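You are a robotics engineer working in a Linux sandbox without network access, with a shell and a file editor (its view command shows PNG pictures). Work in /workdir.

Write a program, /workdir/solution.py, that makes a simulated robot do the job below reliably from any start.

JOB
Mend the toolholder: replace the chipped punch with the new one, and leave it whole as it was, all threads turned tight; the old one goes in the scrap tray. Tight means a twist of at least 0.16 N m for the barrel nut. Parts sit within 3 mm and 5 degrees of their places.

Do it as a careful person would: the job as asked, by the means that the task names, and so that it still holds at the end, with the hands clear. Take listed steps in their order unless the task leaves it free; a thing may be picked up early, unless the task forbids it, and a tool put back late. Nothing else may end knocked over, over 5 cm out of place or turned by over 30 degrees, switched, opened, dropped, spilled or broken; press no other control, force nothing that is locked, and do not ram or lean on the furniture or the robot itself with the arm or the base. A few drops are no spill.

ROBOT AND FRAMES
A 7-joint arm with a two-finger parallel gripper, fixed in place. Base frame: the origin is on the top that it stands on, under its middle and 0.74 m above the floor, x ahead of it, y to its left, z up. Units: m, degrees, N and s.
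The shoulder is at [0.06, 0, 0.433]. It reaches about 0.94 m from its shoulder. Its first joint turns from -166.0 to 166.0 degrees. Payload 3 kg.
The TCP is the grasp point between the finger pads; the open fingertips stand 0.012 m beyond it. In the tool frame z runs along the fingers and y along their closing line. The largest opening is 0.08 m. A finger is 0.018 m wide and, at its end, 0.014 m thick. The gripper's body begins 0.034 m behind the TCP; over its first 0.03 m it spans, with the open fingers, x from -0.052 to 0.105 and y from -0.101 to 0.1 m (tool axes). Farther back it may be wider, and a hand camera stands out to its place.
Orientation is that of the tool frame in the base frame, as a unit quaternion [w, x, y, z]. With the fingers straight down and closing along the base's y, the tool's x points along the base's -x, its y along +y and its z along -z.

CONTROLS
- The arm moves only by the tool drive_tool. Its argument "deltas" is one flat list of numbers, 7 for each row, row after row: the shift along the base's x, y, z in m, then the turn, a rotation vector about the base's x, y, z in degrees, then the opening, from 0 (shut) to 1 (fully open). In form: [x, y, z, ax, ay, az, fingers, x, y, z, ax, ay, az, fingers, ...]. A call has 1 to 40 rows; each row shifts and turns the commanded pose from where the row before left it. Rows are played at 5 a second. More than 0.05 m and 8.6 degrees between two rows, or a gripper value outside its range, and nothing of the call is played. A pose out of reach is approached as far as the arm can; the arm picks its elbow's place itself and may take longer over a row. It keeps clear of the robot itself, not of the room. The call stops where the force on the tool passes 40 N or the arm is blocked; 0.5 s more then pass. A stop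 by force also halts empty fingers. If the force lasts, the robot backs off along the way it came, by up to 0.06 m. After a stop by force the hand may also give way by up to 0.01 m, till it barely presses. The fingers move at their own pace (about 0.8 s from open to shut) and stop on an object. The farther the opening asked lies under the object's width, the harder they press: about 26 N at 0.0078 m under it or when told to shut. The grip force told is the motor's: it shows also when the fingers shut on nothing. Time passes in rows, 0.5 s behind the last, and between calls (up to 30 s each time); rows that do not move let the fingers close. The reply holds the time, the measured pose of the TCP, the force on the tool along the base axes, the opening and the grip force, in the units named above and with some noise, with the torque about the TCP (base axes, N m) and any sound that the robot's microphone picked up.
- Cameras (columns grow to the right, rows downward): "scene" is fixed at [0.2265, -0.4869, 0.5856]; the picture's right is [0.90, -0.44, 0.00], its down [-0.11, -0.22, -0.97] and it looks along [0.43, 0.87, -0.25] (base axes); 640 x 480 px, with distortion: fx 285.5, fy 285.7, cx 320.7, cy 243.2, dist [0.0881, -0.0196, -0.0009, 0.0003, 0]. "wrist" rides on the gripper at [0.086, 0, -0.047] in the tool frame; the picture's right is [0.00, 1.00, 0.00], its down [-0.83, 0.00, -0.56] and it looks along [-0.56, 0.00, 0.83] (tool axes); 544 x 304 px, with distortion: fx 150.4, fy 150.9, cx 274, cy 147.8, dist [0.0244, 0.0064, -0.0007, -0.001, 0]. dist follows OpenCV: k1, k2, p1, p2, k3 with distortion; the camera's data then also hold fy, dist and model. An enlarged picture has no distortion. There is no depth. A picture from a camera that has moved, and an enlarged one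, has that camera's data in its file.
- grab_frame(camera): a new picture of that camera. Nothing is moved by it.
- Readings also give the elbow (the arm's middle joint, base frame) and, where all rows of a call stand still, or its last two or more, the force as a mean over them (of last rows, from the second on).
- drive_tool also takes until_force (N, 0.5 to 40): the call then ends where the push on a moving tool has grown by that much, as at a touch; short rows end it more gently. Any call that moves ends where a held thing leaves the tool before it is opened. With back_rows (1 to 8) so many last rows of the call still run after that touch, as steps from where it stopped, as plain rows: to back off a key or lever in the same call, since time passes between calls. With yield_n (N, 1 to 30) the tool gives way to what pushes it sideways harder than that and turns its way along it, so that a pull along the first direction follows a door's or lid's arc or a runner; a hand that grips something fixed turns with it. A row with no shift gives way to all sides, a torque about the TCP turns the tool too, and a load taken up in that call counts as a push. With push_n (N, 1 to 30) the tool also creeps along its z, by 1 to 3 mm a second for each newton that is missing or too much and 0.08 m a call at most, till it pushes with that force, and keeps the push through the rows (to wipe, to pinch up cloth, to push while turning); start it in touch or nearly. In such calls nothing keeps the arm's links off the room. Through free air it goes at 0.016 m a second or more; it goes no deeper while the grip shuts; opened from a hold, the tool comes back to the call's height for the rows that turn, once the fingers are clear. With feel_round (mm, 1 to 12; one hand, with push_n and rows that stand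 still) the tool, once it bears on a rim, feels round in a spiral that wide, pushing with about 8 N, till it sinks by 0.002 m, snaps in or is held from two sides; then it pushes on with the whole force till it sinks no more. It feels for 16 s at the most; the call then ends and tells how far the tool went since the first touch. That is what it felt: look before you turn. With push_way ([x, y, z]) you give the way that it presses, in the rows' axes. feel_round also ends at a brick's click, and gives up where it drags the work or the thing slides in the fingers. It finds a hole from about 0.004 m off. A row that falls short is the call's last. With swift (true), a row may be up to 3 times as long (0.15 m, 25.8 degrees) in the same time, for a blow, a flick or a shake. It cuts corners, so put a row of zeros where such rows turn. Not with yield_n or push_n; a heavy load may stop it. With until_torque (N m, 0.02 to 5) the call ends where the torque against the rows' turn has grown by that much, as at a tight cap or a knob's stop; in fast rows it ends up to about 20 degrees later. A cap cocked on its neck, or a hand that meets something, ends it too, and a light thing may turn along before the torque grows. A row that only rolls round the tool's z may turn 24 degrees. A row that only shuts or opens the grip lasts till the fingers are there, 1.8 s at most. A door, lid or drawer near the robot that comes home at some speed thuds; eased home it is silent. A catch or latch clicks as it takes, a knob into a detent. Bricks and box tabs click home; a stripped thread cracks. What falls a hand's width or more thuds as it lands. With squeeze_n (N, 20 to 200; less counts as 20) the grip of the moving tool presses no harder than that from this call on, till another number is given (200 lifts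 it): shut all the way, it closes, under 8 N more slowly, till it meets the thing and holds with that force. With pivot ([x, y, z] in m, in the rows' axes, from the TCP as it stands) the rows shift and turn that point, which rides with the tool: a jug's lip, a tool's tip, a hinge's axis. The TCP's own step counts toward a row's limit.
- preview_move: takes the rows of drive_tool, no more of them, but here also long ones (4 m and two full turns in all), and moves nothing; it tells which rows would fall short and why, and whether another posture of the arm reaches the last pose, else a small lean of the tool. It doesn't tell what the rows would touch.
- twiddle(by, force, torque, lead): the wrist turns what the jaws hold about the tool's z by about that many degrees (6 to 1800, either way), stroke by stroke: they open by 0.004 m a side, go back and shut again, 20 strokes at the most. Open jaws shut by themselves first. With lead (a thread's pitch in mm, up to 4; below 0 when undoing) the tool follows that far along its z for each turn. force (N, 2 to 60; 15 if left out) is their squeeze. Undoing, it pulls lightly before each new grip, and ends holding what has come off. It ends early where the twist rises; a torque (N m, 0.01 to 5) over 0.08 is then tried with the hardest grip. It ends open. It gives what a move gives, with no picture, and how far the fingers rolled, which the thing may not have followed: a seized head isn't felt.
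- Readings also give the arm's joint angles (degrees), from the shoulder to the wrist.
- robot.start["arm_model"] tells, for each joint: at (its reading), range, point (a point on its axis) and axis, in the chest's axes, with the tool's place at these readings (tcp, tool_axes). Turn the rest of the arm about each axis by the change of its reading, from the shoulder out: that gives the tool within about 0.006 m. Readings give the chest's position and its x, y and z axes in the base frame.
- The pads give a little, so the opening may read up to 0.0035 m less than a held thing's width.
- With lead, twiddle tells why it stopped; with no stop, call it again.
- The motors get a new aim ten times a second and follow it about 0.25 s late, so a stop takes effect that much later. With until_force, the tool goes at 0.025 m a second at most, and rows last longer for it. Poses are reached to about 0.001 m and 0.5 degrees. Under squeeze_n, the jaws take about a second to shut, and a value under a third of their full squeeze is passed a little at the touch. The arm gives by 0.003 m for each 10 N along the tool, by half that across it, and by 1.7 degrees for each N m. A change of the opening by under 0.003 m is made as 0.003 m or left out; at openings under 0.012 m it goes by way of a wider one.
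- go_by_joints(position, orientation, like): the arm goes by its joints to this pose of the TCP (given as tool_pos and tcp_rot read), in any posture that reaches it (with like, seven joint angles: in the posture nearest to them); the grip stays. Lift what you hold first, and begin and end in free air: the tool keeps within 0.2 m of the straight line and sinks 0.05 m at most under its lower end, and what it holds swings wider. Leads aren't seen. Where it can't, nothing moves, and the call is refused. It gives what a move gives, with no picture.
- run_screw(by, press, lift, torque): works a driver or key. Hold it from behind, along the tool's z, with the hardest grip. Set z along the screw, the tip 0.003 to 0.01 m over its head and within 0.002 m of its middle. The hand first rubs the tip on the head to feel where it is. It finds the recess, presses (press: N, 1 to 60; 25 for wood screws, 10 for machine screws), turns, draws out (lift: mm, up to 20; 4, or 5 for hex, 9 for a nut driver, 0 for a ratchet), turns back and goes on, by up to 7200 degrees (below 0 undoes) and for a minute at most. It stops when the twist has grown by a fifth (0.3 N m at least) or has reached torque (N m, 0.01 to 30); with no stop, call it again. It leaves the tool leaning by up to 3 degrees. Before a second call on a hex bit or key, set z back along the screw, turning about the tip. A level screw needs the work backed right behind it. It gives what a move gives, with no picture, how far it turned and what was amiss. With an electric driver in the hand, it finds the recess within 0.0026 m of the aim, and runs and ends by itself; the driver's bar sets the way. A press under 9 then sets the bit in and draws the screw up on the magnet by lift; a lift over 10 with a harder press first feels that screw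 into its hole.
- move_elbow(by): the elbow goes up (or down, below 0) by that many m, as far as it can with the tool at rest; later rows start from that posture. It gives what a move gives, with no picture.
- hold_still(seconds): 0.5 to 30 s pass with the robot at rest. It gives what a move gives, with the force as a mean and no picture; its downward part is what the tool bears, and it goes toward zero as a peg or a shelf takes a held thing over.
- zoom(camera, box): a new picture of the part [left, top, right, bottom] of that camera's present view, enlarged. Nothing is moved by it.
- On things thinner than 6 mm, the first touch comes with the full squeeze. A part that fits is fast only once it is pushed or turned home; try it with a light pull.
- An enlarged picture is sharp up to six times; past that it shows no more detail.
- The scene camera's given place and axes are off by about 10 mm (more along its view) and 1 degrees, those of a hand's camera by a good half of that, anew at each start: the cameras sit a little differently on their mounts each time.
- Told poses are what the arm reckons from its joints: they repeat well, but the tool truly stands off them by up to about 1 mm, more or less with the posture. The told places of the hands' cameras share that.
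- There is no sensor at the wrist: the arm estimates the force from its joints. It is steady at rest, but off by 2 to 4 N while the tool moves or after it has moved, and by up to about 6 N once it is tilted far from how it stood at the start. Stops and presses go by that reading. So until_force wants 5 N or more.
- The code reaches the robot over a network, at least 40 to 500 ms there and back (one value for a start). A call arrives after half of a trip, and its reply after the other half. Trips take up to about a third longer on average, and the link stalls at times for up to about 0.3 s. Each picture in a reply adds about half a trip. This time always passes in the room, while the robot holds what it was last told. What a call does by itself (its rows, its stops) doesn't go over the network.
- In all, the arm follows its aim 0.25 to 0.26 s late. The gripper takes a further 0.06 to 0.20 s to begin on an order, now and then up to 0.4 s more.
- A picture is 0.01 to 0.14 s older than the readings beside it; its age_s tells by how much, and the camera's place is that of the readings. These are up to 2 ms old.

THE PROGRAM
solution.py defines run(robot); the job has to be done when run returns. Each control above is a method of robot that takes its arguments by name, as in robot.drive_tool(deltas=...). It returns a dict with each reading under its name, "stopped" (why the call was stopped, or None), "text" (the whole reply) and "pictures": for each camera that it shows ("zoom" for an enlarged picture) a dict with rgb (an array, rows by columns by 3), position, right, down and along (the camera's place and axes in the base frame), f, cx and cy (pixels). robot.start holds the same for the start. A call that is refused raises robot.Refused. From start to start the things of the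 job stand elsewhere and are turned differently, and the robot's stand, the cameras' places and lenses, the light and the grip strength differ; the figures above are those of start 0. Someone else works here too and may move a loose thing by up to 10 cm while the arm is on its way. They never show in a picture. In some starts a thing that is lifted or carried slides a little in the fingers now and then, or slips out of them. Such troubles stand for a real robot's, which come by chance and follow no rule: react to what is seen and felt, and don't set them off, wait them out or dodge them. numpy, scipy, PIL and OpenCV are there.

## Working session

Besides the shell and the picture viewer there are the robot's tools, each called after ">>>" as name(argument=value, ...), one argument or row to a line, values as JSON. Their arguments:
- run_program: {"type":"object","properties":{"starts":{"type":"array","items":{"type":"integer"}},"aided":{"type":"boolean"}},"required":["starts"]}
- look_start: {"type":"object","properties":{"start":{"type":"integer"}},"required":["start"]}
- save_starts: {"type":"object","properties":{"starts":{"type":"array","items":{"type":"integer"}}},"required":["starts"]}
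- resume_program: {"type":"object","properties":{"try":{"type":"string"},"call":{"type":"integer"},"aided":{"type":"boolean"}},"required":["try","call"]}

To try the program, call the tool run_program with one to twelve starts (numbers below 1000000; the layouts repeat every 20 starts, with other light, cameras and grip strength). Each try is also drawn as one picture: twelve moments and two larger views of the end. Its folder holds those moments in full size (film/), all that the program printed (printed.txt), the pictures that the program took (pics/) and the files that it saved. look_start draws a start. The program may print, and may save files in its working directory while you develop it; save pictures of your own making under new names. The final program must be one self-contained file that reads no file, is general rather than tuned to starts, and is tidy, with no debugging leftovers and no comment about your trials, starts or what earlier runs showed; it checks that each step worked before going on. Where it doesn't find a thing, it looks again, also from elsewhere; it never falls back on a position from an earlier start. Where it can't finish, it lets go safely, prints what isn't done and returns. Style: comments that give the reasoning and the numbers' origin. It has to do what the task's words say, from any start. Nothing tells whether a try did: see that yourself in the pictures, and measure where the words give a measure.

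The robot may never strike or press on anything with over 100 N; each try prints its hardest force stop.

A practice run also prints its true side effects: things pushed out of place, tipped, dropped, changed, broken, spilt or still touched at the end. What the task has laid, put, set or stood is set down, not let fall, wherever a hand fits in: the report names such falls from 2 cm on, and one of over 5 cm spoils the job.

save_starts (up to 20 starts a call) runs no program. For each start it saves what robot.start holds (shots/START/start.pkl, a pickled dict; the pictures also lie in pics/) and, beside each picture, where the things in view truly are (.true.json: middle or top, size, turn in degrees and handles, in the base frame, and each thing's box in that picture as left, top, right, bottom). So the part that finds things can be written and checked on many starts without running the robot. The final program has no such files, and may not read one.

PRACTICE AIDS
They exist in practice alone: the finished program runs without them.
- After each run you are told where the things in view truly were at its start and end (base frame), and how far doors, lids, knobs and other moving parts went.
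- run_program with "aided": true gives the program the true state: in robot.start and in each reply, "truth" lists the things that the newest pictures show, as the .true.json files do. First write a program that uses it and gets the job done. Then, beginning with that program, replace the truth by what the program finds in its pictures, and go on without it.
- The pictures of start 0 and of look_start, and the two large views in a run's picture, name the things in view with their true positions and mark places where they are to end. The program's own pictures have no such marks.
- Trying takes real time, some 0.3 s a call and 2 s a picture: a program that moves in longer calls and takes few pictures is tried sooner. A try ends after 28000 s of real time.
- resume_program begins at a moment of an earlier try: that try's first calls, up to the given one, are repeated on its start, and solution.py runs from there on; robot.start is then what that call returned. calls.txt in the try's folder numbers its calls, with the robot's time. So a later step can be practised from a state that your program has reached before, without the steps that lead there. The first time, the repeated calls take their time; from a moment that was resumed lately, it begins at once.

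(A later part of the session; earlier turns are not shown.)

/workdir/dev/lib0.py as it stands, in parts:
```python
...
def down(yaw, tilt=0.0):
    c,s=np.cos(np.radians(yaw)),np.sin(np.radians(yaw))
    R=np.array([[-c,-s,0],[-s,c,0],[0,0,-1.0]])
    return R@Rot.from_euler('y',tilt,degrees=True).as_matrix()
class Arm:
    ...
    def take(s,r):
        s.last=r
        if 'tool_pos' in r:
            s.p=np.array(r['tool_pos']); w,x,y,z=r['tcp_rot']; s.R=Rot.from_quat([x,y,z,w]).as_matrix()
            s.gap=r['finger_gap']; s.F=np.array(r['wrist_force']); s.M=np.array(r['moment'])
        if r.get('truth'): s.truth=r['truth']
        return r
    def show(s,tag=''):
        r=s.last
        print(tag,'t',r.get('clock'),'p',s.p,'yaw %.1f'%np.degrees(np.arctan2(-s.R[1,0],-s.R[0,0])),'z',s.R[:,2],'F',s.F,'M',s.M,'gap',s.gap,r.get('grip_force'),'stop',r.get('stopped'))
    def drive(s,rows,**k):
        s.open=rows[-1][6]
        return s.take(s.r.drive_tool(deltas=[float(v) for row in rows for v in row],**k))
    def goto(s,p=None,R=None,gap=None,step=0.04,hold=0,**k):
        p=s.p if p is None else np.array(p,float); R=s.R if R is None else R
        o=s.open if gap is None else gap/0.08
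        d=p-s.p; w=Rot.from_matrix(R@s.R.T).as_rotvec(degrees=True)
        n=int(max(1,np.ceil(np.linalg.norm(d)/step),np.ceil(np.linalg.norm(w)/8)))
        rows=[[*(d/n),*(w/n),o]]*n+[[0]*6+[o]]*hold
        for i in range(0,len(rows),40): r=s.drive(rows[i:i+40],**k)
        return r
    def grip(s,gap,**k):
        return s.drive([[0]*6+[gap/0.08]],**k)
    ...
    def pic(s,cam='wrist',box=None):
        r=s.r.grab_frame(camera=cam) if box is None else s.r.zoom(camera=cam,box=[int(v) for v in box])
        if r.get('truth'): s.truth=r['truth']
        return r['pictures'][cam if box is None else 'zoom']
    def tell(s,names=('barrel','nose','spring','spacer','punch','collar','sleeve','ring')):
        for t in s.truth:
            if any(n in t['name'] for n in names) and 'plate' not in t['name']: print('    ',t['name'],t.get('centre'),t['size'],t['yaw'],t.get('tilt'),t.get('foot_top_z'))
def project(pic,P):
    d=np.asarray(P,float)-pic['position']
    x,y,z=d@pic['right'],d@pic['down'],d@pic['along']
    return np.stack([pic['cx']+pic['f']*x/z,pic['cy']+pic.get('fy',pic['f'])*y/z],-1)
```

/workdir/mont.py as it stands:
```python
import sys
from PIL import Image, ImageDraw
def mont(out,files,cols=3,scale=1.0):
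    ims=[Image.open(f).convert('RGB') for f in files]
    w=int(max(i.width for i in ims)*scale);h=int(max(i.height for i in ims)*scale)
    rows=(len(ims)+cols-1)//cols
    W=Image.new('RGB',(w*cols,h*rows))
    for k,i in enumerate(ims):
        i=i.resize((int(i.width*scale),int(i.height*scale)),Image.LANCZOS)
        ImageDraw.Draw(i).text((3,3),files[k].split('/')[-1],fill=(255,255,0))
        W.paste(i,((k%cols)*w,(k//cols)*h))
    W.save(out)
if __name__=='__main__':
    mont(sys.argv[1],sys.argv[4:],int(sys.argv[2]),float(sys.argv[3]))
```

```bash
cd /workdir; cat runs/004_start19/printed.txt | cut -c1-400 | head -100; cat runs/004_start19/calls.txt; ls runs/004_start19/pics runs/004_start19/film; python3 mont.py /tmp/a.png 3 1 runs/004_start19/pics/*[tm].png
```

```text
clock: 4.1
tool_pos: [0.1839, 0.5868, 0.2501]
tcp_rot: [0.001, 0.925, -0.381, 0.001]
wrist_force: [-1.5, -1.0, -2.0]
moment: [0.05, -0.23, -0.03]
finger_gap: 0.08
grip_force: 0.2
joint angles: [61.9, 23.7, 16.7, 116.1, -10.0, 41.6, -50.4]
elbow: [0.1329, 0.1871, 0.691]
joints allow a turn about the tool's z of: [200.0, -190.0]
chest position: [0.0, 0.0, 0.433]
chest axes: [[1.0, 0.0, 0.0], [0.0, 1.0, 0.0], [0.0, 0.0, 1.0]]
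dict_keys(['stopped', 'text', 'clock', 'tool_pos', 'tcp_rot', 'wrist_force', 'moment', 'finger_gap', 'grip_force', 'joint angles', 'elbow', "joints allow a turn about the tool's z of", 'chest position', 'chest axes', 'truth', 'pictures']) dict_keys([])
 t 4.1 p [0.1839 0.5868 0.2501] yaw 135.2 z [ 0.0011 -0.0026 -1.    ] F [-1.5 -1.  -2. ] M [ 0.05 -0.23 -0.03] gap 0.08 0.2 stop None
 t 5.2 p [0.1838 0.5868 0.2504] yaw 135.1 z [ 0. -0. -1.] F [-1.5 -1.1 -2. ] M [ 0.05 -0.23 -0.03] gap 0.08 0.1 stop None
[{'name': 'new punch', 'centre': [0.285, 0.754, 0.05], 'size': [0.018, 0.018, 0.08], 'yaw': 41.0, 'tilt': 0, 'foot_top_z': [0.01, 0.09]}, {'name': 'stripper nose', 'centre': [0.184, 0.587, 0.088], 'size': [0.028, 0.028, 0.021], 'yaw': 45.0, 'tilt': 0, 'foot_top_z': [0.077, 0.098]}, {'name': 'barrel nut', 'centre': [0.184, 0.587, 0.06], 'size': [0.042, 0.042, 0.057], 'yaw': 45.0, 'tilt': 0, 'foot_t
 t 7.4 p [0.1843 0.5873 0.1401] yaw 134.5 z [-0.0003  0.0045 -1.    ] F [-2.1 -1.9 -1.4] M [ 0.09 -0.32 -0.04] gap 0.08 0.0 stop None
{'position': array([0.2436, 0.5249, 0.1866]), 'right': array([-0.7134, -0.7007, -0.0028]), 'down': array([-0.5785,  0.5868,  0.5666]), 'along': array([-0.3954,  0.4059, -0.8239]), 'f': 515.9, 'cx': 271.7, 'cy': 162.9, 'age_s': 0.014, 'rgb': (307, 544, 3)}
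 t 10.4 p [0.1835 0.587  0.0773] yaw 135.1 z [-0.0018  0.0008 -1.    ] F [ 0.2 -1.3  0. ] M [ 0.16 -0.21  0.16] gap 0.08 0.1 stop None
 t 11.6 p [0.1837 0.5871 0.0787] yaw 135.1 z [-0.0018  0.0008 -1.    ] F [ 0.1 -0.9  0.5] M [ 0.11 -0.23  0.15] gap 0.08 0.1 stop None
clock: 56.8
tool_pos: [0.1836, 0.5872, 0.0803]
tcp_rot: [0.002, 0.921, -0.389, -0.001]
wrist_force: [-0.6, -0.5, -1.0]
mean force: [-0.52, -0.48, -0.94]
moment: [0.19, 0.09, -0.01]
finger_gap: 0.0638
grip_force: 0.1
joint angles: [59.3, 46.2, 17.4, 110.4, -27.5, 27.6, -37.9]
elbow: [0.1831, 0.2561, 0.595]
chest position: [0.0, 0.0, 0.433]
chest axes: [[1.0, 0.0, 0.0], [0.0, 1.0, 0.0], [0.0, 0.0, 1.0]]
fingers rolled: -360.0
strokes: 5
 t 56.8 p [0.1836 0.5872 0.0803] yaw 134.2 z [-0.0034 -0.0029 -1.    ] F [-0.6 -0.5 -1. ] M [ 0.19  0.09 -0.01] gap 0.0638 0.1 stop None
     new punch [0.285, 0.754, 0.05] [0.018, 0.018, 0.08] 41.0 0 [0.01, 0.09]
     stripper nose [0.184, 0.587, 0.088] [0.028, 0.028, 0.021] 45.0 0 [0.077, 0.098]
     barrel nut [0.184, 0.587, 0.062] [0.042, 0.042, 0.057] 45.0 0 [0.033, 0.09]
     chipped punch [0.184, 0.587, 0.071] [0.018, 0.018, 0.08] 45.0 0 [0.031, 0.111]
     punch block [0.303, 0.77, 0.011] [0.11, 0.056, 0.022] 41.0 0 [0.0, 0.022]
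clock: 94.2
tool_pos: [0.1839, 0.5867, 0.0829]
tcp_rot: [0.002, 0.922, -0.387, -0.006]
wrist_force: [-1.1, -2.4, -3.1]
mean force: [-1.07, -2.4, -3.05]
moment: [0.24, -0.1, -0.07]
finger_gap: 0.0638
grip_force: 0.1
joint angles: [55.6, 46.8, 20.8, 110.3, -31.2, 28.6, -36.1]
elbow: [0.1959, 0.25, 0.5931]
chest position: [0.0, 0.0, 0.433]
chest axes: [[1.0, 0.0, 0.0], [0.0, 1.0, 0.0], [0.0, 0.0, 1.0]]
fingers rolled: -360.0
strokes: 4
 t 94.2 p [0.1839 0.5867 0.0829] yaw 134.5 z [-0.0126  0.001  -0.9999] F [-1.1 -2.4 -3.1] M [ 0.24 -0.1  -0.07] gap 0.0638 0.1 stop None
     new punch [0.285, 0.754, 0.05] [0.018, 0.018, 0.08] 41.0 0 [0.01, 0.09]
     stripper nose [0.184, 0.587, 0.088] [0.028, 0.028, 0.021] 45.0 0 [0.077, 0.098]
     barrel nut [0.184, 0.587, 0.064] [0.042, 0.042, 0.057] 45.0 0 [0.035, 0.092]
     chipped punch [0.184, 0.587, 0.071] [0.018, 0.018, 0.08] 45.0 0 [0.031, 0.111]
     punch block [0.303, 0.77, 0.011] [0.11, 0.056, 0.022] 41.0 0 [0.0, 0.022]
clock: 131.9
tool_pos: [0.1844, 0.5864, 0.0851]
tcp_rot: [0.005, 0.923, -0.384, -0.011]
wrist_force: [-1.2, -0.8, -0.6]
mean force: [-1.23, -0.87, -0.55]
moment: [0.07, -0.15, 0.15]
finger_gap: 0.0638
grip_force: 0.0
joint angles: [53.4, 47.1, 22.9, 110.3, -32.4, 29.4, -36.4]
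elbow: [0.2031, 0.2471, 0.5921]
chest position: [0.0, 0.0, 0.433]
chest axes: [[1.0, 0.0, 0.0], [0.0, 1.0, 0.0], [0.0, 0.0, 1.0]]
fingers rolled: -360.0
strokes: 4
 t 131.9 p [0.1844 0.5864 0.0851] yaw 134.8 z [-0.0242 -0.0008 -0.9997] F [-1.2 -0.8 -0.6] M [ 0.07 -0.15  0.15] gap 0.0638 0.0 stop None
     new punch [0.285, 0.754, 0.05] [0.018, 0.018, 0.08] 41.0 0 [0.01, 0.09]
     stripper nose [0.184, 0.587, 0.087] [0.028, 0.028, 0.021] 45.0 0 [0.077, 0.098]
     barrel nut [0.184, 0.587, 0.066] [0.042, 0.042, 0.057] 46.0 0 [0.037, 0.094]
     chipped punch [0.184, 0.587, 0.071] [0.018, 0.018, 0.08] 45.0 0 [0.031, 0.111]
     punch block [0.303, 0.77, 0.011] [0.11, 0.056, 0.022] 41.0 0 [0.0, 0.022]
clock: 166.4
tool_pos: [0.1856, 0.5871, 0.092]
tcp_rot: [-0.012, 0.461, 0.887, -0.008]
wrist_force: [-0.4, 0.4, -4.1]
moment: [-0.06, -0.25, -0.07]
finger_gap: 0.0418
grip_force: 25.9
joint angles: [30.7, 60.0, 47.8, 107.2, -62.2, 44.7, -191.3]
elbow: [0.2879, 0.2059, 0.5431]
chest position: [0.0, 0.0, 0.433]
chest axes: [[1.0, 0.0, 0.0], [0.0, 1.0, 0.0], [0.0, 0.0, 1.0]]
fingers rolled: -351.0
strokes: 5
stopped: it has come off its thread and is still held
 t 166.4 p [0.1856 0.5871 0.092 ] yaw -54.9 z [-0.0287 -0.0031 -0.9996] F [-0.4  0.4 -4.1] M [-0.06 -0.25 -0.07] gap 0.0418 25.9 stop it has come off its thread and is still held
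     new punch [0.285, 0.754, 0.05] [0.018, 0.018, 0.08] 41.0 0 [0.01, 0.09]
     stripper nose [0.185, 0.587, 0.088] [0.028, 0.028, 0.021] 45.0 2 [0.077, 0.099]
     barrel nut [0.185, 0.587, 0.071] [0.042, 0.042, 0.057] 23.0 3 [0.041, 0.1]
     chipped punch [0.184, 0.587, 0.071] [0.018, 0.018, 0.08] 45.0 1 [0.031, 0.111]
     punch block [0.303, 0.77, 0.011] [0.11, 0.056, 0.022] 41.0 0 [0.0, 0.022]
1 4.1 s drive_tool
2 5.2 s drive_tool
3 5.7 s grab_frame
4 7.4 s drive_tool
5 7.8 s grab_frame
6 8.4 s zoom
7 10.4 s drive_tool
8 11.6 s drive_tool
9 12.0 s grab_frame
10 56.8 s twiddle
11 57.2 s grab_frame
12 94.2 s twiddle
13 94.6 s grab_frame
14 131.9 s twiddle
15 132.3 s grab_frame
16 166.4 s twiddle
17 166.9 s grab_frame
runs/004_start19/film:
00_0s.png
01_5s.png
02_5s.png
03_10s.png
04_57s.png
05_57s.png
06_94s.png
07_94s.png
08_132s.png
09_166s.png
10_166s.png
11_167s.png

runs/004_start19/pics:
000_scene.json
000_scene.png
000_wrist.json
000_wrist.png
004_wrist.json
004_wrist.png
006_wrist.json
006_wrist.png
007_zoom.json
007_zoom.png
011_wrist.json
011_wrist.png
014_wrist.json
014_wrist.png
017_wrist.json
017_wrist.png
020_wrist.json
020_wrist.png
023_wrist.json
023_wrist.png
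```

View /workdir/runs/004_start19/film.png

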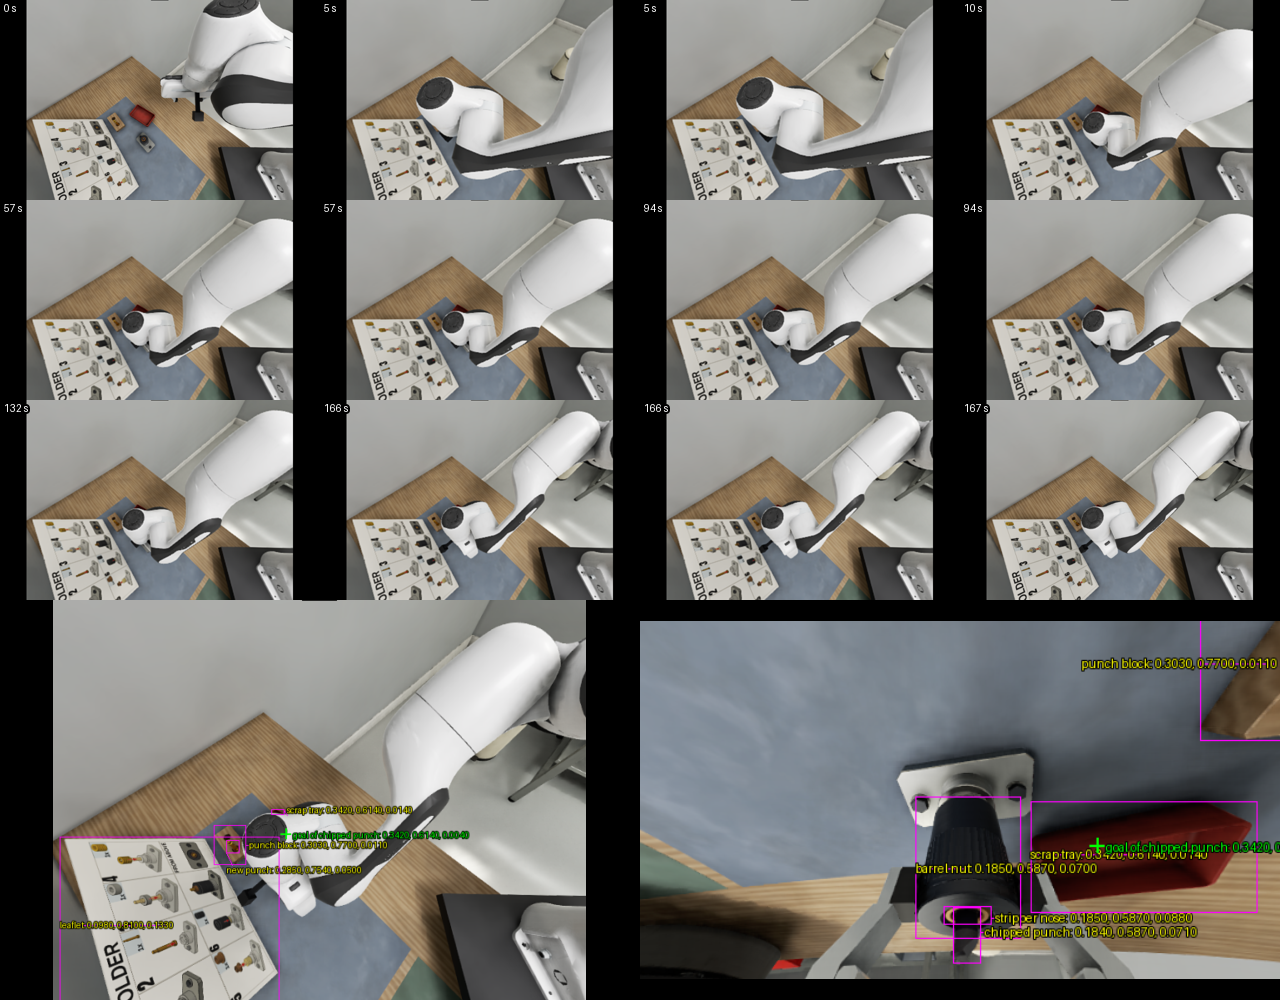

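View /tmp/a.png

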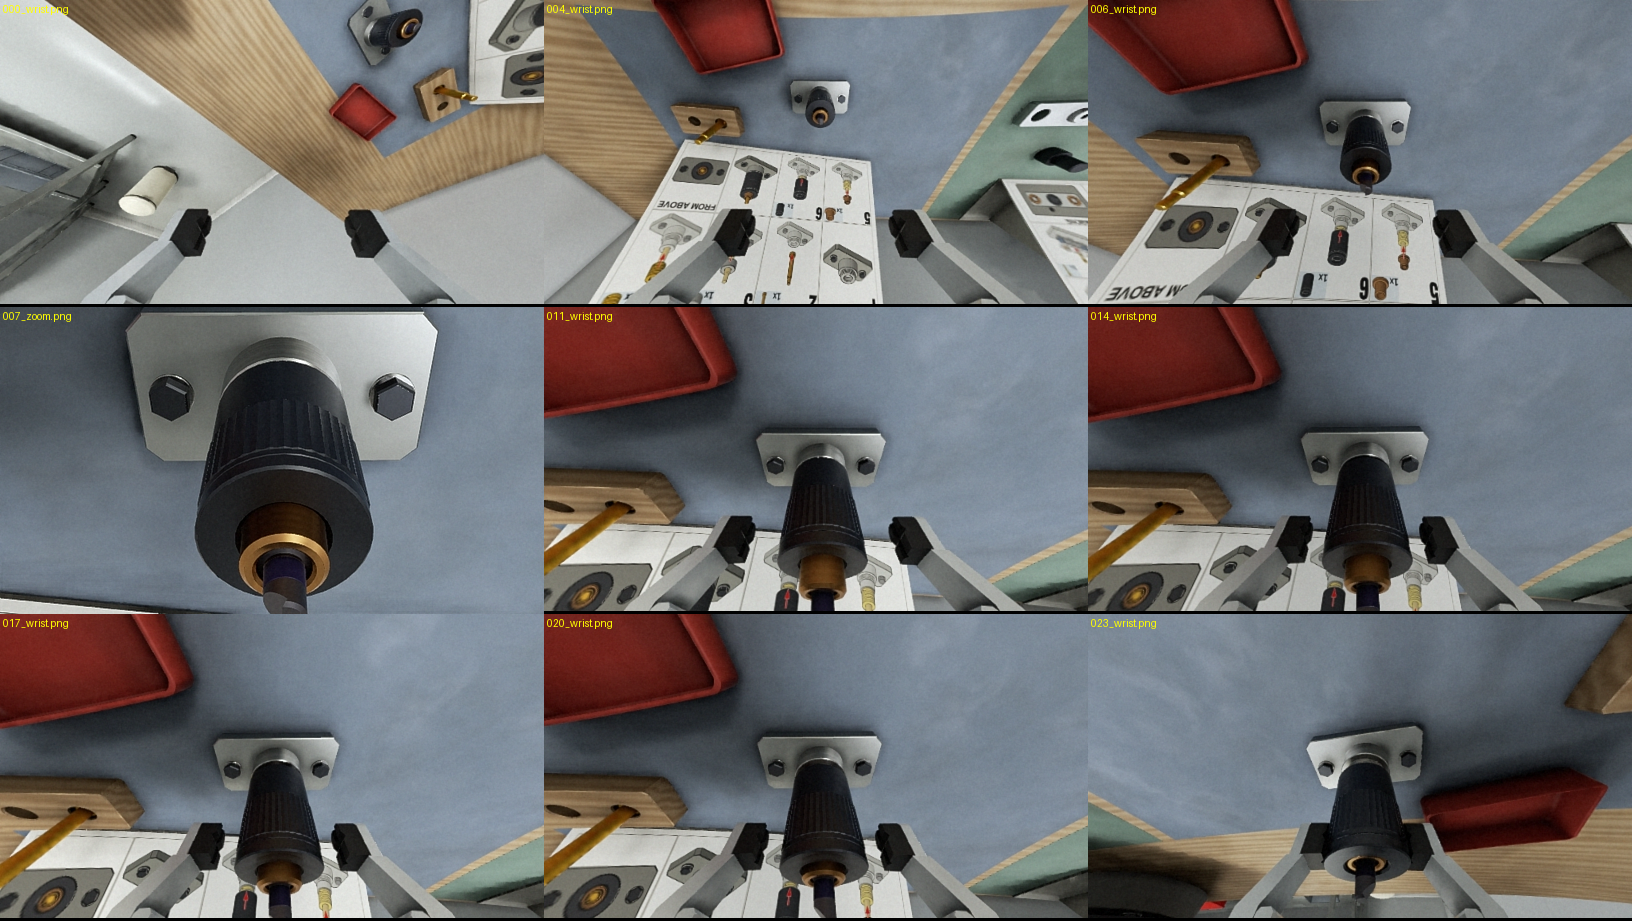

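```bash
cd /workdir; cat > dev/e2.py <<'E'
def run(robot):
    a=Arm(robot); a.open=0
    H=np.array([0.184,0.587,0])
    up=lambda z:H+[0,0,z]
    a.goto(a.p+[0,0,0.1],step=0.005); a.show()
    a.goto(up(0.2),down(40)); a.goto(up(0.2),down(135)); a.show()
    a.pic(); a.tell()
    P=H+np.array([-0.13,-0.13,0])
    a.goto(P+[0,0,0.2]); a.goto(P+[0,0,0.06]);a.show()
    a.goto(P+[0,0,0.04],until_force=6,step=0.002); a.show()
    a.grip(0.07); a.goto(P+[0,0,0.2]); 
    a.goto(up(0.14),down(135),gap=0.08); a.show()
    a.pic(); a.pic('wrist',[214,100,334,200]); a.tell()
    print(a.truth)
    # side views
    a.goto(up(0.15)+np.array([0.04,-0.04,0]),down(135,-40)); a.show()
    p=a.pic()
    a.goto(up(0.09)+np.array([0.04,-0.04,0]),down(135,-40)); a.show()
    p=a.pic()
    for z in (0.1,0.075,0.05):
        u=project(p,up(z)); a.pic('wrist',[u[0]-45,u[1]-25,u[0]+45,u[1]+25])
E
cat dev/lib0.py dev/e2.py > solution.py; python3 -c "
exec(open('dev/lib0.py').read())
print(down(135,-40)); print(down(135,40))"
```

```text
[[ 0.5417 -0.7071 -0.4545]
 [-0.5417 -0.7071  0.4545]
 [-0.6428  0.     -0.766 ]]
[[ 0.5417 -0.7071  0.4545]
 [-0.5417 -0.7071 -0.4545]
 [ 0.6428  0.     -0.766 ]]
```

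>>> resume_program(
  try="runs/004_start19",
  call=16,
  aided=true,
)

```text
start 19: the program ran to its end; ended at 193 s after 19 calls; force stops 0; side effects: none; picture: runs/005_start19/film.png
truly, at the start (base frame, m): new punch middle [0.285, 0.754, 0.05], turned 41.0 degrees; stripper nose middle [0.184, 0.587, 0.088], turned 45.0 degrees; barrel nut middle [0.184, 0.587, 0.06], turned 45.0 degrees; chipped punch middle [0.184, 0.587, 0.071], turned 45.0 degrees; unit scrap top [0.342, 0.614, 0.004], turned 57.0 degrees; scrap tray middle [0.342, 0.614, 0.014], turned 57.0 degrees
truly, at the end (base frame, m): new punch middle [0.285, 0.754, 0.05], turned 41.0 degrees; punch collar middle [0.184, 0.587, 0.046], turned 45.0 degrees; stripper spring middle [0.184, 0.587, 0.065], turned 45.0 degrees; stripper nose middle [0.184, 0.587, 0.088], turned 45.0 degrees; barrel nut middle [0.052, 0.456, 0.029], turned 46.0 degrees; chipped punch middle [0.184, 0.587, 0.071], turned 45.0 degrees; unit scrap top [0.342, 0.614, 0.004], turned 57.0 degrees; guide bush middle [-0.103, 0.23, 0.012], turned 45.0 degrees; leaflet middle [0.098, 0.81, 0.133], turned 37.0 degrees; scrap tray middle [0.342, 0.614, 0.014], turned 57.0 degrees; punch block middle [0.303, 0.77, 0.011], turned 41.0 degrees
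 stop None
     new punch [0.285, 0.754, 0.05] [0.018, 0.018, 0.08] 41.0 0 [0.01, 0.09]
     punch collar [0.184, 0.587, 0.046] [0.03, 0.03, 0.014] 45.0 0 [0.039, 0.053]
     stripper spring [0.184, 0.587, 0.065] [0.026, 0.026, 0.024] 45.0 0 [0.053, 0.077]
     stripper nose [0.184, 0.587, 0.088] [0.028, 0.028, 0.021] 45.0 0 [0.077, 0.098]
     barrel nut [0.052, 0.456, 0.029] [0.042, 0.042, 0.057] 46.0 0 [0.0, 0.057]
     chipped punch [0.184, 0.587, 0.071] [0.018, 0.018, 0.08] 45.0 0 [0.031, 0.111]
     punch block [0.303, 0.77, 0.011] [0.11, 0.056, 0.022] 41.0 0 [0.0, 0.022]
[{'name': 'new punch', 'centre': [0.285, 0.754, 0.05], 'size': [0.018, 0.018, 0.08], 'yaw': 41.0, 'tilt': 0, 'foot_top_z': [0.01, 0.09]}, {'name': 'punch collar', 'centre': [0.184, 0.587, 0.046], 'size': [0.03, 0.03, 0.014], 'yaw': 45.0, 'tilt': 0, 'foot_top_z': [0.039, 0.053]}, {'name': 'stripper spring', 'centre': [0.184, 0.587, 0.065], 'size': [0.026, 0.026, 0.024], 'yaw': 45.0, 'tilt': 0, 'foot_top_z': [0.053, 0.077]}, {'name': 'stripper nose', 'centre': [0.184, 0.587, 0.088], 'size': [0.028, 0.028, 0.021], 'yaw': 45.0, 'tilt': 0, 'foot_top_z': [0.077, 0.098]}, {'name': 'barrel nut', 'centre': [0.052, 0.456, 0.029], 'size': [0.042, 0.042, 0.057], 'yaw': 46.0, 'tilt': 0, 'foot_top_z': [0.0, 0.057]}, {'name': 'chipped punch', 'centre': [0.184, 0.587, 0.071], 'size': [0.018, 0.018, 0.08], 'yaw': 45.0, 'tilt': 0, 'foot_top_z': [0.031, 0.111]}, {'name': 'unit scrap', 'top': [0.342, 0.614, 0.004], 'size': [0.134, 0.079], 'yaw': 57.0}, {'name': 'guide bush', 'centre': [-0.103, 0.23, 0.012], 'size': [0.03, 0.03, 0.023], 'yaw': 45.0, 'tilt': 0, 'foot_top_z': [0.0, 0.023]}, {'name': 'punch plate', 'centre': [-0.163, 0.29, 0.011], 'size': [0.148, 0.044, 0.022], 'yaw': 45.0, 'tilt': 0, 'foot_top_z': [0.0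, 0.022]}, {'name': 'leaflet', 'centre': [0.098, 0.81, 0.133], 'size': [0.42, 0.193, 0.265], 'yaw': 37.0, 'tilt': 0, 'foot_top_z': [0.0, 0.265]}, {'name': 'scrap tray', 'centre': [0.342, 0.614, 0.014], 'size': [0.14, 0.085, 0.028], 'yaw': 57.0, 'tilt': 0, 'foot_top_z': [0.0, 0.028]}, {'name': 'punch block', 'centre': [0.303, 0.77, 0.011], 'size': [0.11, 0.056, 0.022], 'yaw': 41.0, 'tilt': 0, 'foot_top_z': [0.0, 0.022]}]
 t 188.7 p [0.07   0.4714 0.193 ] yaw -12.9 z [-0.019  -0.0079 -0.9998] F [-0.1 -0.5 -0.2] M [ 0.11 -0.12  0.16] gap 0.0798 0.1 stop None
 t 190.4 p [0.07   0.4716 0.1933] yaw -12.9 z [-0.017  -0.0081 -0.9998] F [-0.2 -0.5 -0.2] M [ 0.11 -0.12  0.15] gap 0.0798 0.1 stop None
```

```bash
cd /workdir; grep '^ t' runs/005_start19/printed.txt; cat runs/005_start19/calls.txt | tail -22;  python3 mont.py /tmp/a.png 3 1 runs/005_start19/pics/*[tm].png
```

```text
 t 171.4 p [0.1853 0.5866 0.1927] yaw -54.9 z [-0.0287 -0.0031 -0.9996] F [-0.3 -2.1 -4.4] M [ 0.22 -0.08 -0.03] gap 0.0418 25.4 stop None
 t 174.5 p [0.1862 0.5872 0.1946] yaw -31.3 z [-0.025  -0.0075 -0.9997] F [-1.7 -1.2 -4.4] M [ 0.21 -0.17  0.06] gap 0.0418 25.3 stop None
 t 178.9 p [0.0546 0.4574 0.0593] yaw -31.3 z [-0.0269 -0.007  -0.9996] F [-0.3 -1.1 -4.3] M [ 0.   -0.01 -0.02] gap 0.0418 25.9 stop None
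 t 181.2 p [0.0536 0.457  0.051 ] yaw -31.3 z [-0.025  -0.0075 -0.9997] F [ 0.9 -1.4 -1.9] M [ 0.15  0.01 -0.03] gap 0.0418 25.6 stop stopped in row 7: the force on the tool changed by as much as was asked; the commanded pose now lies on the row's line, as far along as the tool got
 t 186.1 p [0.0686 0.4719 0.1939] yaw -12.9 z [-0.0232 -0.0095 -0.9997] F [ 0.1  0.1 -0.8] M [-0.01 -0.11  0.08] gap 0.0798 0.1 stop None
 t 188.7 p [0.07   0.4714 0.193 ] yaw -12.9 z [-0.019  -0.0079 -0.9998] F [-0.1 -0.5 -0.2] M [ 0.11 -0.12  0.16] gap 0.0798 0.1 stop None
 t 190.4 p [0.07   0.4716 0.1933] yaw -12.9 z [-0.017  -0.0081 -0.9998] F [-0.2 -0.5 -0.2] M [ 0.11 -0.12  0.15] gap 0.0798 0.1 stop None
14 131.9 s twiddle
15 132.3 s grab_frame
16 166.4 s twiddle
17 171.4 s drive_tool
18 173.4 s drive_tool
19 174.5 s drive_tool
20 174.9 s grab_frame
21 177.1 s drive_tool
22 178.9 s drive_tool
23 181.2 s drive_tool
24 182.7 s drive_tool
25 184.4 s drive_tool
26 186.1 s drive_tool
27 186.6 s grab_frame
28 187.3 s zoom
29 188.7 s drive_tool
30 189.1 s grab_frame
31 190.4 s drive_tool
32 190.9 s grab_frame
33 191.6 s zoom
34 192.3 s zoom
35 192.9 s zoom
```

View /tmp/a.png

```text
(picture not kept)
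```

```bash
cd /workdir
cat > dev/kin.py <<'E'
import numpy as np, pickle
from scipy.spatial.transform import Rotation as Rot
np.set_printoptions(precision=3, suppress=True, linewidth=200)
class Kin:
    def __init__(s,start):
        m=start['arm_model']; c=np.array(start['chest position'])
        s.at=np.array(m['at']); s.rng=np.array(m['range']); s.pt=np.array(m['point'])+c
        s.ax=np.array(m['axis']); s.ax/=np.linalg.norm(s.ax,axis=1)[:,None]
        s.tcp=np.array(m['tcp'])+c; s.R0=np.array(m['tool_axes']).T
    def fk(s,q):
        R=np.eye(3); t=np.zeros(3); P=[];A=[]
        Rs=Rot.from_rotvec(s.ax*np.radians(q-s.at)[:,None]).as_matrix()
        for i in range(7):
            P.append(R@s.pt[i]+t); A.append(R@s.ax[i])
            t=t+R@(s.pt[i]-Rs[i]@s.pt[i]); R=R@Rs[i]
        return R@s.tcp+t,R@s.R0,np.array(P),np.array(A)
    def ik(s,p,R,q,n=60):
        q=np.array(q,float); mid=s.rng.mean(1); half=(s.rng[:,1]-s.rng[:,0])/2
        for i in range(n):
            p1,R1,P,A=s.fk(q)
            e=np.r_[p-p1,0.3*Rot.from_matrix(R@R1.T).as_rotvec()]
            J=np.r_[np.cross(A,p1-P).T,0.3*A.T]
            Ji=J.T@np.linalg.inv(J@J.T+1e-4*np.eye(6))
            u=(q-mid)/half
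            g=-(u**7)*1.5*(i<n-8)
            dq=Ji@e+(np.eye(7)-Ji@J)@g
            dq*=min(1,0.3/np.abs(dq).max())
            q=np.clip(q+np.degrees(dq),s.rng[:,0],s.rng[:,1])
        return q,np.linalg.norm(e),np.min(half-np.abs(q-mid))
E
cat > /tmp/t.py <<'E'
exec(open('dev/lib0.py').read()); exec(open('dev/kin.py').read())
st=pickle.load(open('shots/19/start.pkl','rb')); K=Kin(st)
print(K.fk(np.array([53.4, 47.1, 22.9, 110.3, -32.4, 29.4, -36.4]))[:3])
for H in [(0.148,0.481),(0.184,0.587),(0.254,0.658),(0.545,0.285)]:
    az=np.degrees(np.arctan2(H[1],H[0]-0.06)); print(H,az)
    for th in (35,45):
      for d in range(-180,180,30):
        # tool points toward az+d, camera on top
        R=down(az+d+180,th); p=np.array([*H,0.055])
        q,e,m=K.ik(p,R,[az,40,0,110,0,30,np.clip((-d-180+209)%360-209,-200,110)])
        if e<1e-3 and m>3: print('  ',th,d,q.round(),'%.0f'%m,K.fk(q)[2][3])
E
python3 /tmp/t.py
```

```text
(array([0.185, 0.587, 0.086]), array([[ 0.706, -0.708, -0.024],
       [-0.708, -0.706,  0.   ],
       [-0.017,  0.017, -1.   ]]), array([[0.06 , 0.   , 0.433],
       [0.06 , 0.   , 0.433],
       [0.198, 0.186, 0.648],
       [0.203, 0.247, 0.592],
       [0.203, 0.5  , 0.292],
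       [0.203, 0.5  , 0.292],
       [0.187, 0.587, 0.185]]))
(0.148, 0.481) 79.63227177907487
   35 -180 [ 74.  48.   6. 105.  -5.  62.   4.] 51 [0.133 0.282 0.581]
   35 -150 [ 79.  47.   5. 108. -22.  59.  -9.] 52 [0.108 0.284 0.587]
   35 -120 [ 82.  44.   5. 115. -41.  52. -19.] 55 [0.093 0.278 0.602]
   35 -90 [ 84.  41.   3. 123. -65.  41. -24.] 51 [0.086 0.269 0.617]
   35 -60 [ 94.  40. -11. 127. -93.  25. -23.] 47 [0.056 0.266 0.623]
   35 60 [ 46.  45.  30. 127.  84.  13.  23.] 46 [0.222 0.224 0.607]
   35 90 [ 50.  44.  21. 125.  44.  29.  36.] 49 [0.212 0.23  0.609]
   35 120 [ 58.  45.  14. 117.  23.  45.  30.] 54 [0.192 0.248 0.599]
   35 150 [ 66.  48.   9. 109.   8.  57.  18.] 51 [0.165 0.268 0.586]
   45 -180 [74. 55.  6. 95. -5. 76.  3.] 44 [0.134 0.296 0.55 ]
   45 -150 [ 80.  53.   6.  99. -23.  73.  -9.] 46 [0.104 0.298 0.559]
   45 -120 [ 83.  49.   8. 108. -44.  65. -16.] 50 [0.087 0.29  0.58 ]
   45 -90 [ 84.  44.   7. 119. -69.  54. -20.] 55 [0.08  0.278 0.603]
   45 -60 [ 92.  41.  -4. 127. -98.  40. -16.] 47 [0.057 0.268 0.619]
   45 60 [ 32.  51.  38. 127.  82.  16.  16.] 47 [0.276 0.194 0.583]
   45 90 [ 42.  48.  26. 122.  43.  36.  32.] 51 [0.247 0.216 0.591]
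   45 120 [ 55.  49.  15. 110.  25.  56.  27.] 50 [0.211 0.251 0.578]
   45 150 [66. 53.  8. 99. 10. 70. 16.] 46 [0.173 0.28  0.559]
(0.184, 0.587) 78.0719938477405
   35 -180 [76. 65.  4. 72. -3. 79.  2.] 34 [0.135 0.312 0.494]
   35 -150 [ 80.  62.   3.  77. -18.  74. -16.] 37 [0.111 0.314 0.508]
   35 -120 [ 83.  57.   3.  89. -34.  62. -30.] 42 [0.095 0.307 0.538]
   35 -90 [ 85.  51.  -0. 101. -53.  46. -40.] 48 [0.087 0.297 0.567]
   35 -60 [ 88.  48.  -8. 109. -76.  26. -44.] 51 [0.079 0.29  0.582]
   35 -30 [ 114.   59.  -30.  122.    7.  -19. -132.] 14 [-0.029  0.298  0.533]
   35 30 [ 32.  69.  51. 116.  46. -23.  73.] 10 [0.292 0.22  0.5  ]
   35 60 [ 62.  49.  14. 110.  71.  23.  46.] 50 [0.18  0.266 0.579]
   35 90 [ 63.  52.   9. 102.  44.  42.  44.] 47 [0.183 0.272 0.566]
   35 120 [65. 57.  7. 90. 24. 59. 35.] 42 [0.182 0.284 0.538]
   35 150 [70. 62.  5. 77. 10. 73. 20.] 37 [0.163 0.301 0.508]
   45 -180 [77. 77.  2. 50. -1. 98.  1.] 22 [0.13  0.319 0.426]
   45 -150 [ 82.  71.   2.  61. -19.  90. -17.] 28 [0.1   0.323 0.458]
   45 -120 [ 84.  62.   4.  80. -38.  75. -28.] 37 [0.085 0.317 0.509]
   45 -90 [ 86.  54.   3.  98. -60.  57. -34.] 45 [0.08  0.304 0.552]
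   45 -60 [ 90.  49.  -6. 109. -86.  37. -33.] 50 [0.069 0.293 0.577]
   45 -30 [ 124.   68.  -36.  122.   17.  -27. -130.] 6 [-0.077  0.291  0.489]
   45 30 [ 21.  80.  56. 121.  23. -28.  79.] 5 [0.335 0.176 0.441]
   45 60 [ 47.  53.  27. 110.  71.  24.  36.] 46 [0.235 0.244 0.562]
   45 90 [56. 55. 14. 99. 45. 49. 40.] 44 [0.215 0.263 0.549]
   45 120 [63. 62.  7. 81. 29. 71. 32.] 37 [0.194 0.288 0.509]
   45 150 [70. 71.  3. 61. 14. 90. 19.] 28 [0.165 0.308 0.458]
(0.254, 0.658) 73.57275267600714
   35 -120 [ 81.  73.  -0.  57. -28.  75. -39.] 26 [0.113 0.322 0.446]
   35 -90 [ 82.  63.  -3.  79. -43.  52. -52.] 36 [0.106 0.315 0.506]
   35 -60 [ 86.  58. -11.  92. -57.  28. -62.] 41 [0.099 0.308 0.534]
   35 -30 [ 102.   64.  -33.  102.  -26.   -8. -104.] 25 [0.036 0.317 0.509]
   35 0 [  81.   61.  -14.  103.  -29.  -21. -145.] 12 [0.129 0.308 0.518]
   35 30 [71. 57.  7. 93. 91. 11. 61.] 42 [0.154 0.295 0.537]
   35 60 [72. 57. -2. 91. 69. 34. 57.] 42 [0.16  0.294 0.535]
   35 90 [68. 63. -1. 79. 46. 54. 50.] 36 [0.183 0.294 0.505]
   35 120 [66. 73.  1. 57. 27. 75. 40.] 26 [0.192 0.298 0.446]
   45 -120 [ 85.  88.  -6.  31. -27.  92. -44.] 11 [0.095 0.317 0.361]
   45 -90 [ 84.  66.  -1.  74. -51.  62. -46.] 33 [0.097 0.32  0.487]
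   45 -60 [ 87.  59.  -9.  91. -72.  36. -48.] 40 [0.091 0.311 0.528]
   45 -30 [ 114.   73.  -38.  104.   14.  -16. -130.] 17 [-0.024  0.314  0.463]
   45 30 [ 29.  80.  56.  99.  46. -17.  62.] 16 [0.308 0.212 0.444]
   45 60 [58. 59. 12. 91. 70. 34. 49.] 40 [0.21  0.274 0.527]
   45 90 [62. 66.  3. 75. 49. 61. 47.] 33 [0.207 0.287 0.487]
   45 120 [62. 88.  6. 31. 27. 92. 44.] 11 [0.202 0.285 0.361]
(0.545, 0.285) 30.43972438064312
   35 -180 [30. 58. -0. 85.  0. 72. -0.] 41 [0.328 0.158 0.531]
   35 -150 [ 40.  56.  -6.  89. -10.  67. -19.] 43 [0.302 0.19  0.541]
   35 -120 [ 50.  53. -14. 100. -20.  53. -35.] 46 [0.267 0.218 0.561]
   35 -90 [ 61.  51. -24. 112. -30.  32. -49.] 48 [0.23  0.24  0.574]
   35 -60 [ 73.  55. -39. 121. -41.   5. -59.] 38 [0.195 0.269 0.56 ]
   35 -30 [  71.   59.  -34.  129.   -0.  -24. -123.] 9 [0.202 0.275 0.537]
   35 30 [-21.  69.  52. 125.  37. -27.  79.] 6 [ 0.376 -0.051  0.498]
   35 60 [  8.  47.  20. 116.  73.  19.  39.] 52 [0.338 0.067 0.591]
   35 90 [ 11.  48.  13. 111.  44.  37.  41.] 51 [0.34  0.074 0.584]
   35 120 [ 15.  52.   9. 100.  24.  54.  33.] 47 [0.346 0.09  0.563]
   35 150 [22. 56.  5. 89. 11. 67. 18.] 43 [0.343 0.122 0.541]
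   45 -180 [30. 66. -0. 70.  0. 89. -0.] 33 [0.338 0.163 0.485]
   45 -150 [ 39.  63.  -4.  77. -13.  82. -17.] 36 [0.311 0.198 0.503]
   45 -120 [ 51.  57. -12.  92. -25.  65. -32.] 42 [0.269 0.228 0.536]
   45 -90 [ 64.  54. -25. 108. -37.  41. -41.] 45 [0.222 0.254 0.56 ]
   45 -60 [ 77.  58. -41. 118. -60.  12. -37.] 41 [0.179 0.281 0.549]
   45 60 [ -7.  52.  31. 116.  74.  20.  30.] 47 [0.356 0.009 0.571]
   45 90 [  3.  52.  18. 108.  44.  44.  37.] 47 [0.355 0.042 0.566]
   45 120 [13. 57.  9. 92. 27. 66. 30.] 42 [0.359 0.081 0.538]
   45 150 [22. 63.  3. 77. 14. 82. 17.] 36 [0.354 0.124 0.503]
```

```bash
cd /workdir; cat > dev/e3.py <<'E'
def run(robot):
    a=Arm(robot); K=Kin(robot.start)
    sc=robot.start['pictures']['scene']
    def zoomat(P,half):
        d=P-sc['position']; z=d@sc['along']; u=project(sc,P); w=half/z*sc['f']
        return a.pic('scene',[max(0,u[0]-w*4/3),max(0,u[1]-w),min(639,u[0]+w*4/3),min(479,u[1]+w)])
    poses=[]
    # hand geometry: scene camera is to the right of the robot
    P=np.array([0.45,-0.1,0.45])
    v=P-sc['position']; az=np.degrees(np.arctan2(v[1],v[0]))
    P[2]=sc['position'][2]-0.05
    a.goto(np.r_[a.p[:2],P[2]]); 
    a.goto(P,down(az-90)); a.goto(P,down(az-90)); a.show(); print(a.last['joint angles'])
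    poses.append((a.p,a.R,zoomat(P+[0,0,0.08],0.16)))
    poses.append((a.p,a.R,zoomat(P+[0,0,0.03],0.07)))
    a.goto(P,down(az)); a.show()
    poses.append((a.p,a.R,zoomat(P+[0,0,0.08],0.16)))
    poses.append((a.p,a.R,zoomat(P+[0,0,0.03],0.07)))
    a.goto(P,down(az-90,60)); a.show()
    poses.append((a.p,a.R,zoomat(P+[0,0,0.0],0.12)))
    pickle.dump(poses,open('poses.pkl','wb'))
    a.pic('wrist',[160,195,240,265])
    # go_by_joints
    p=np.array([0.18,0.55,0.3]); R=down(-45,45)
    q,e,m=K.ik(p,R,[70,40,0,110,0,30,60]); print(q,e,m)
    x,y,z,w=Rot.from_matrix(R).as_quat()
    r=a.take(robot.go_by_joints(position=list(p),orientation=[w,x,y,z],like=list(q))); print(r['text'])
    print('rot err',Rot.from_matrix(R@a.R.T).as_rotvec(degrees=True))
    c=p.copy()
    for d in [(0,0,0),(0,0,-0.04),(0,0,0),(0.0005,0,0),(0.0005,0,0),(0.0005,0,0),(-0.0005,0,0),(-0.0005,0,0),(-0.0005,0,0),(0,0.0005,0),(0,0.0005,0),(0,-0.0005,0),(0,-0.0005,0),(0,0,-0.04),(0,0,-0.01),(0,0,-0.002),(0,0,0.002),(0.04,0,0),(0,0,0),(-0.04,0,0),(0,0.04,0),(0,-0.04,0)]:
        a.drive([[*d,0,0,0,1]]); c+=d
        print(d,(a.p-c)*1000,Rot.from_matrix(a.R@R.T).as_rotvec(degrees=True).round(2),a.F,a.last['clock'],a.last['joint angles'])
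E
cat dev/lib0.py dev/kin.py dev/e3.py > solution.py
```

```text
(no output)
```

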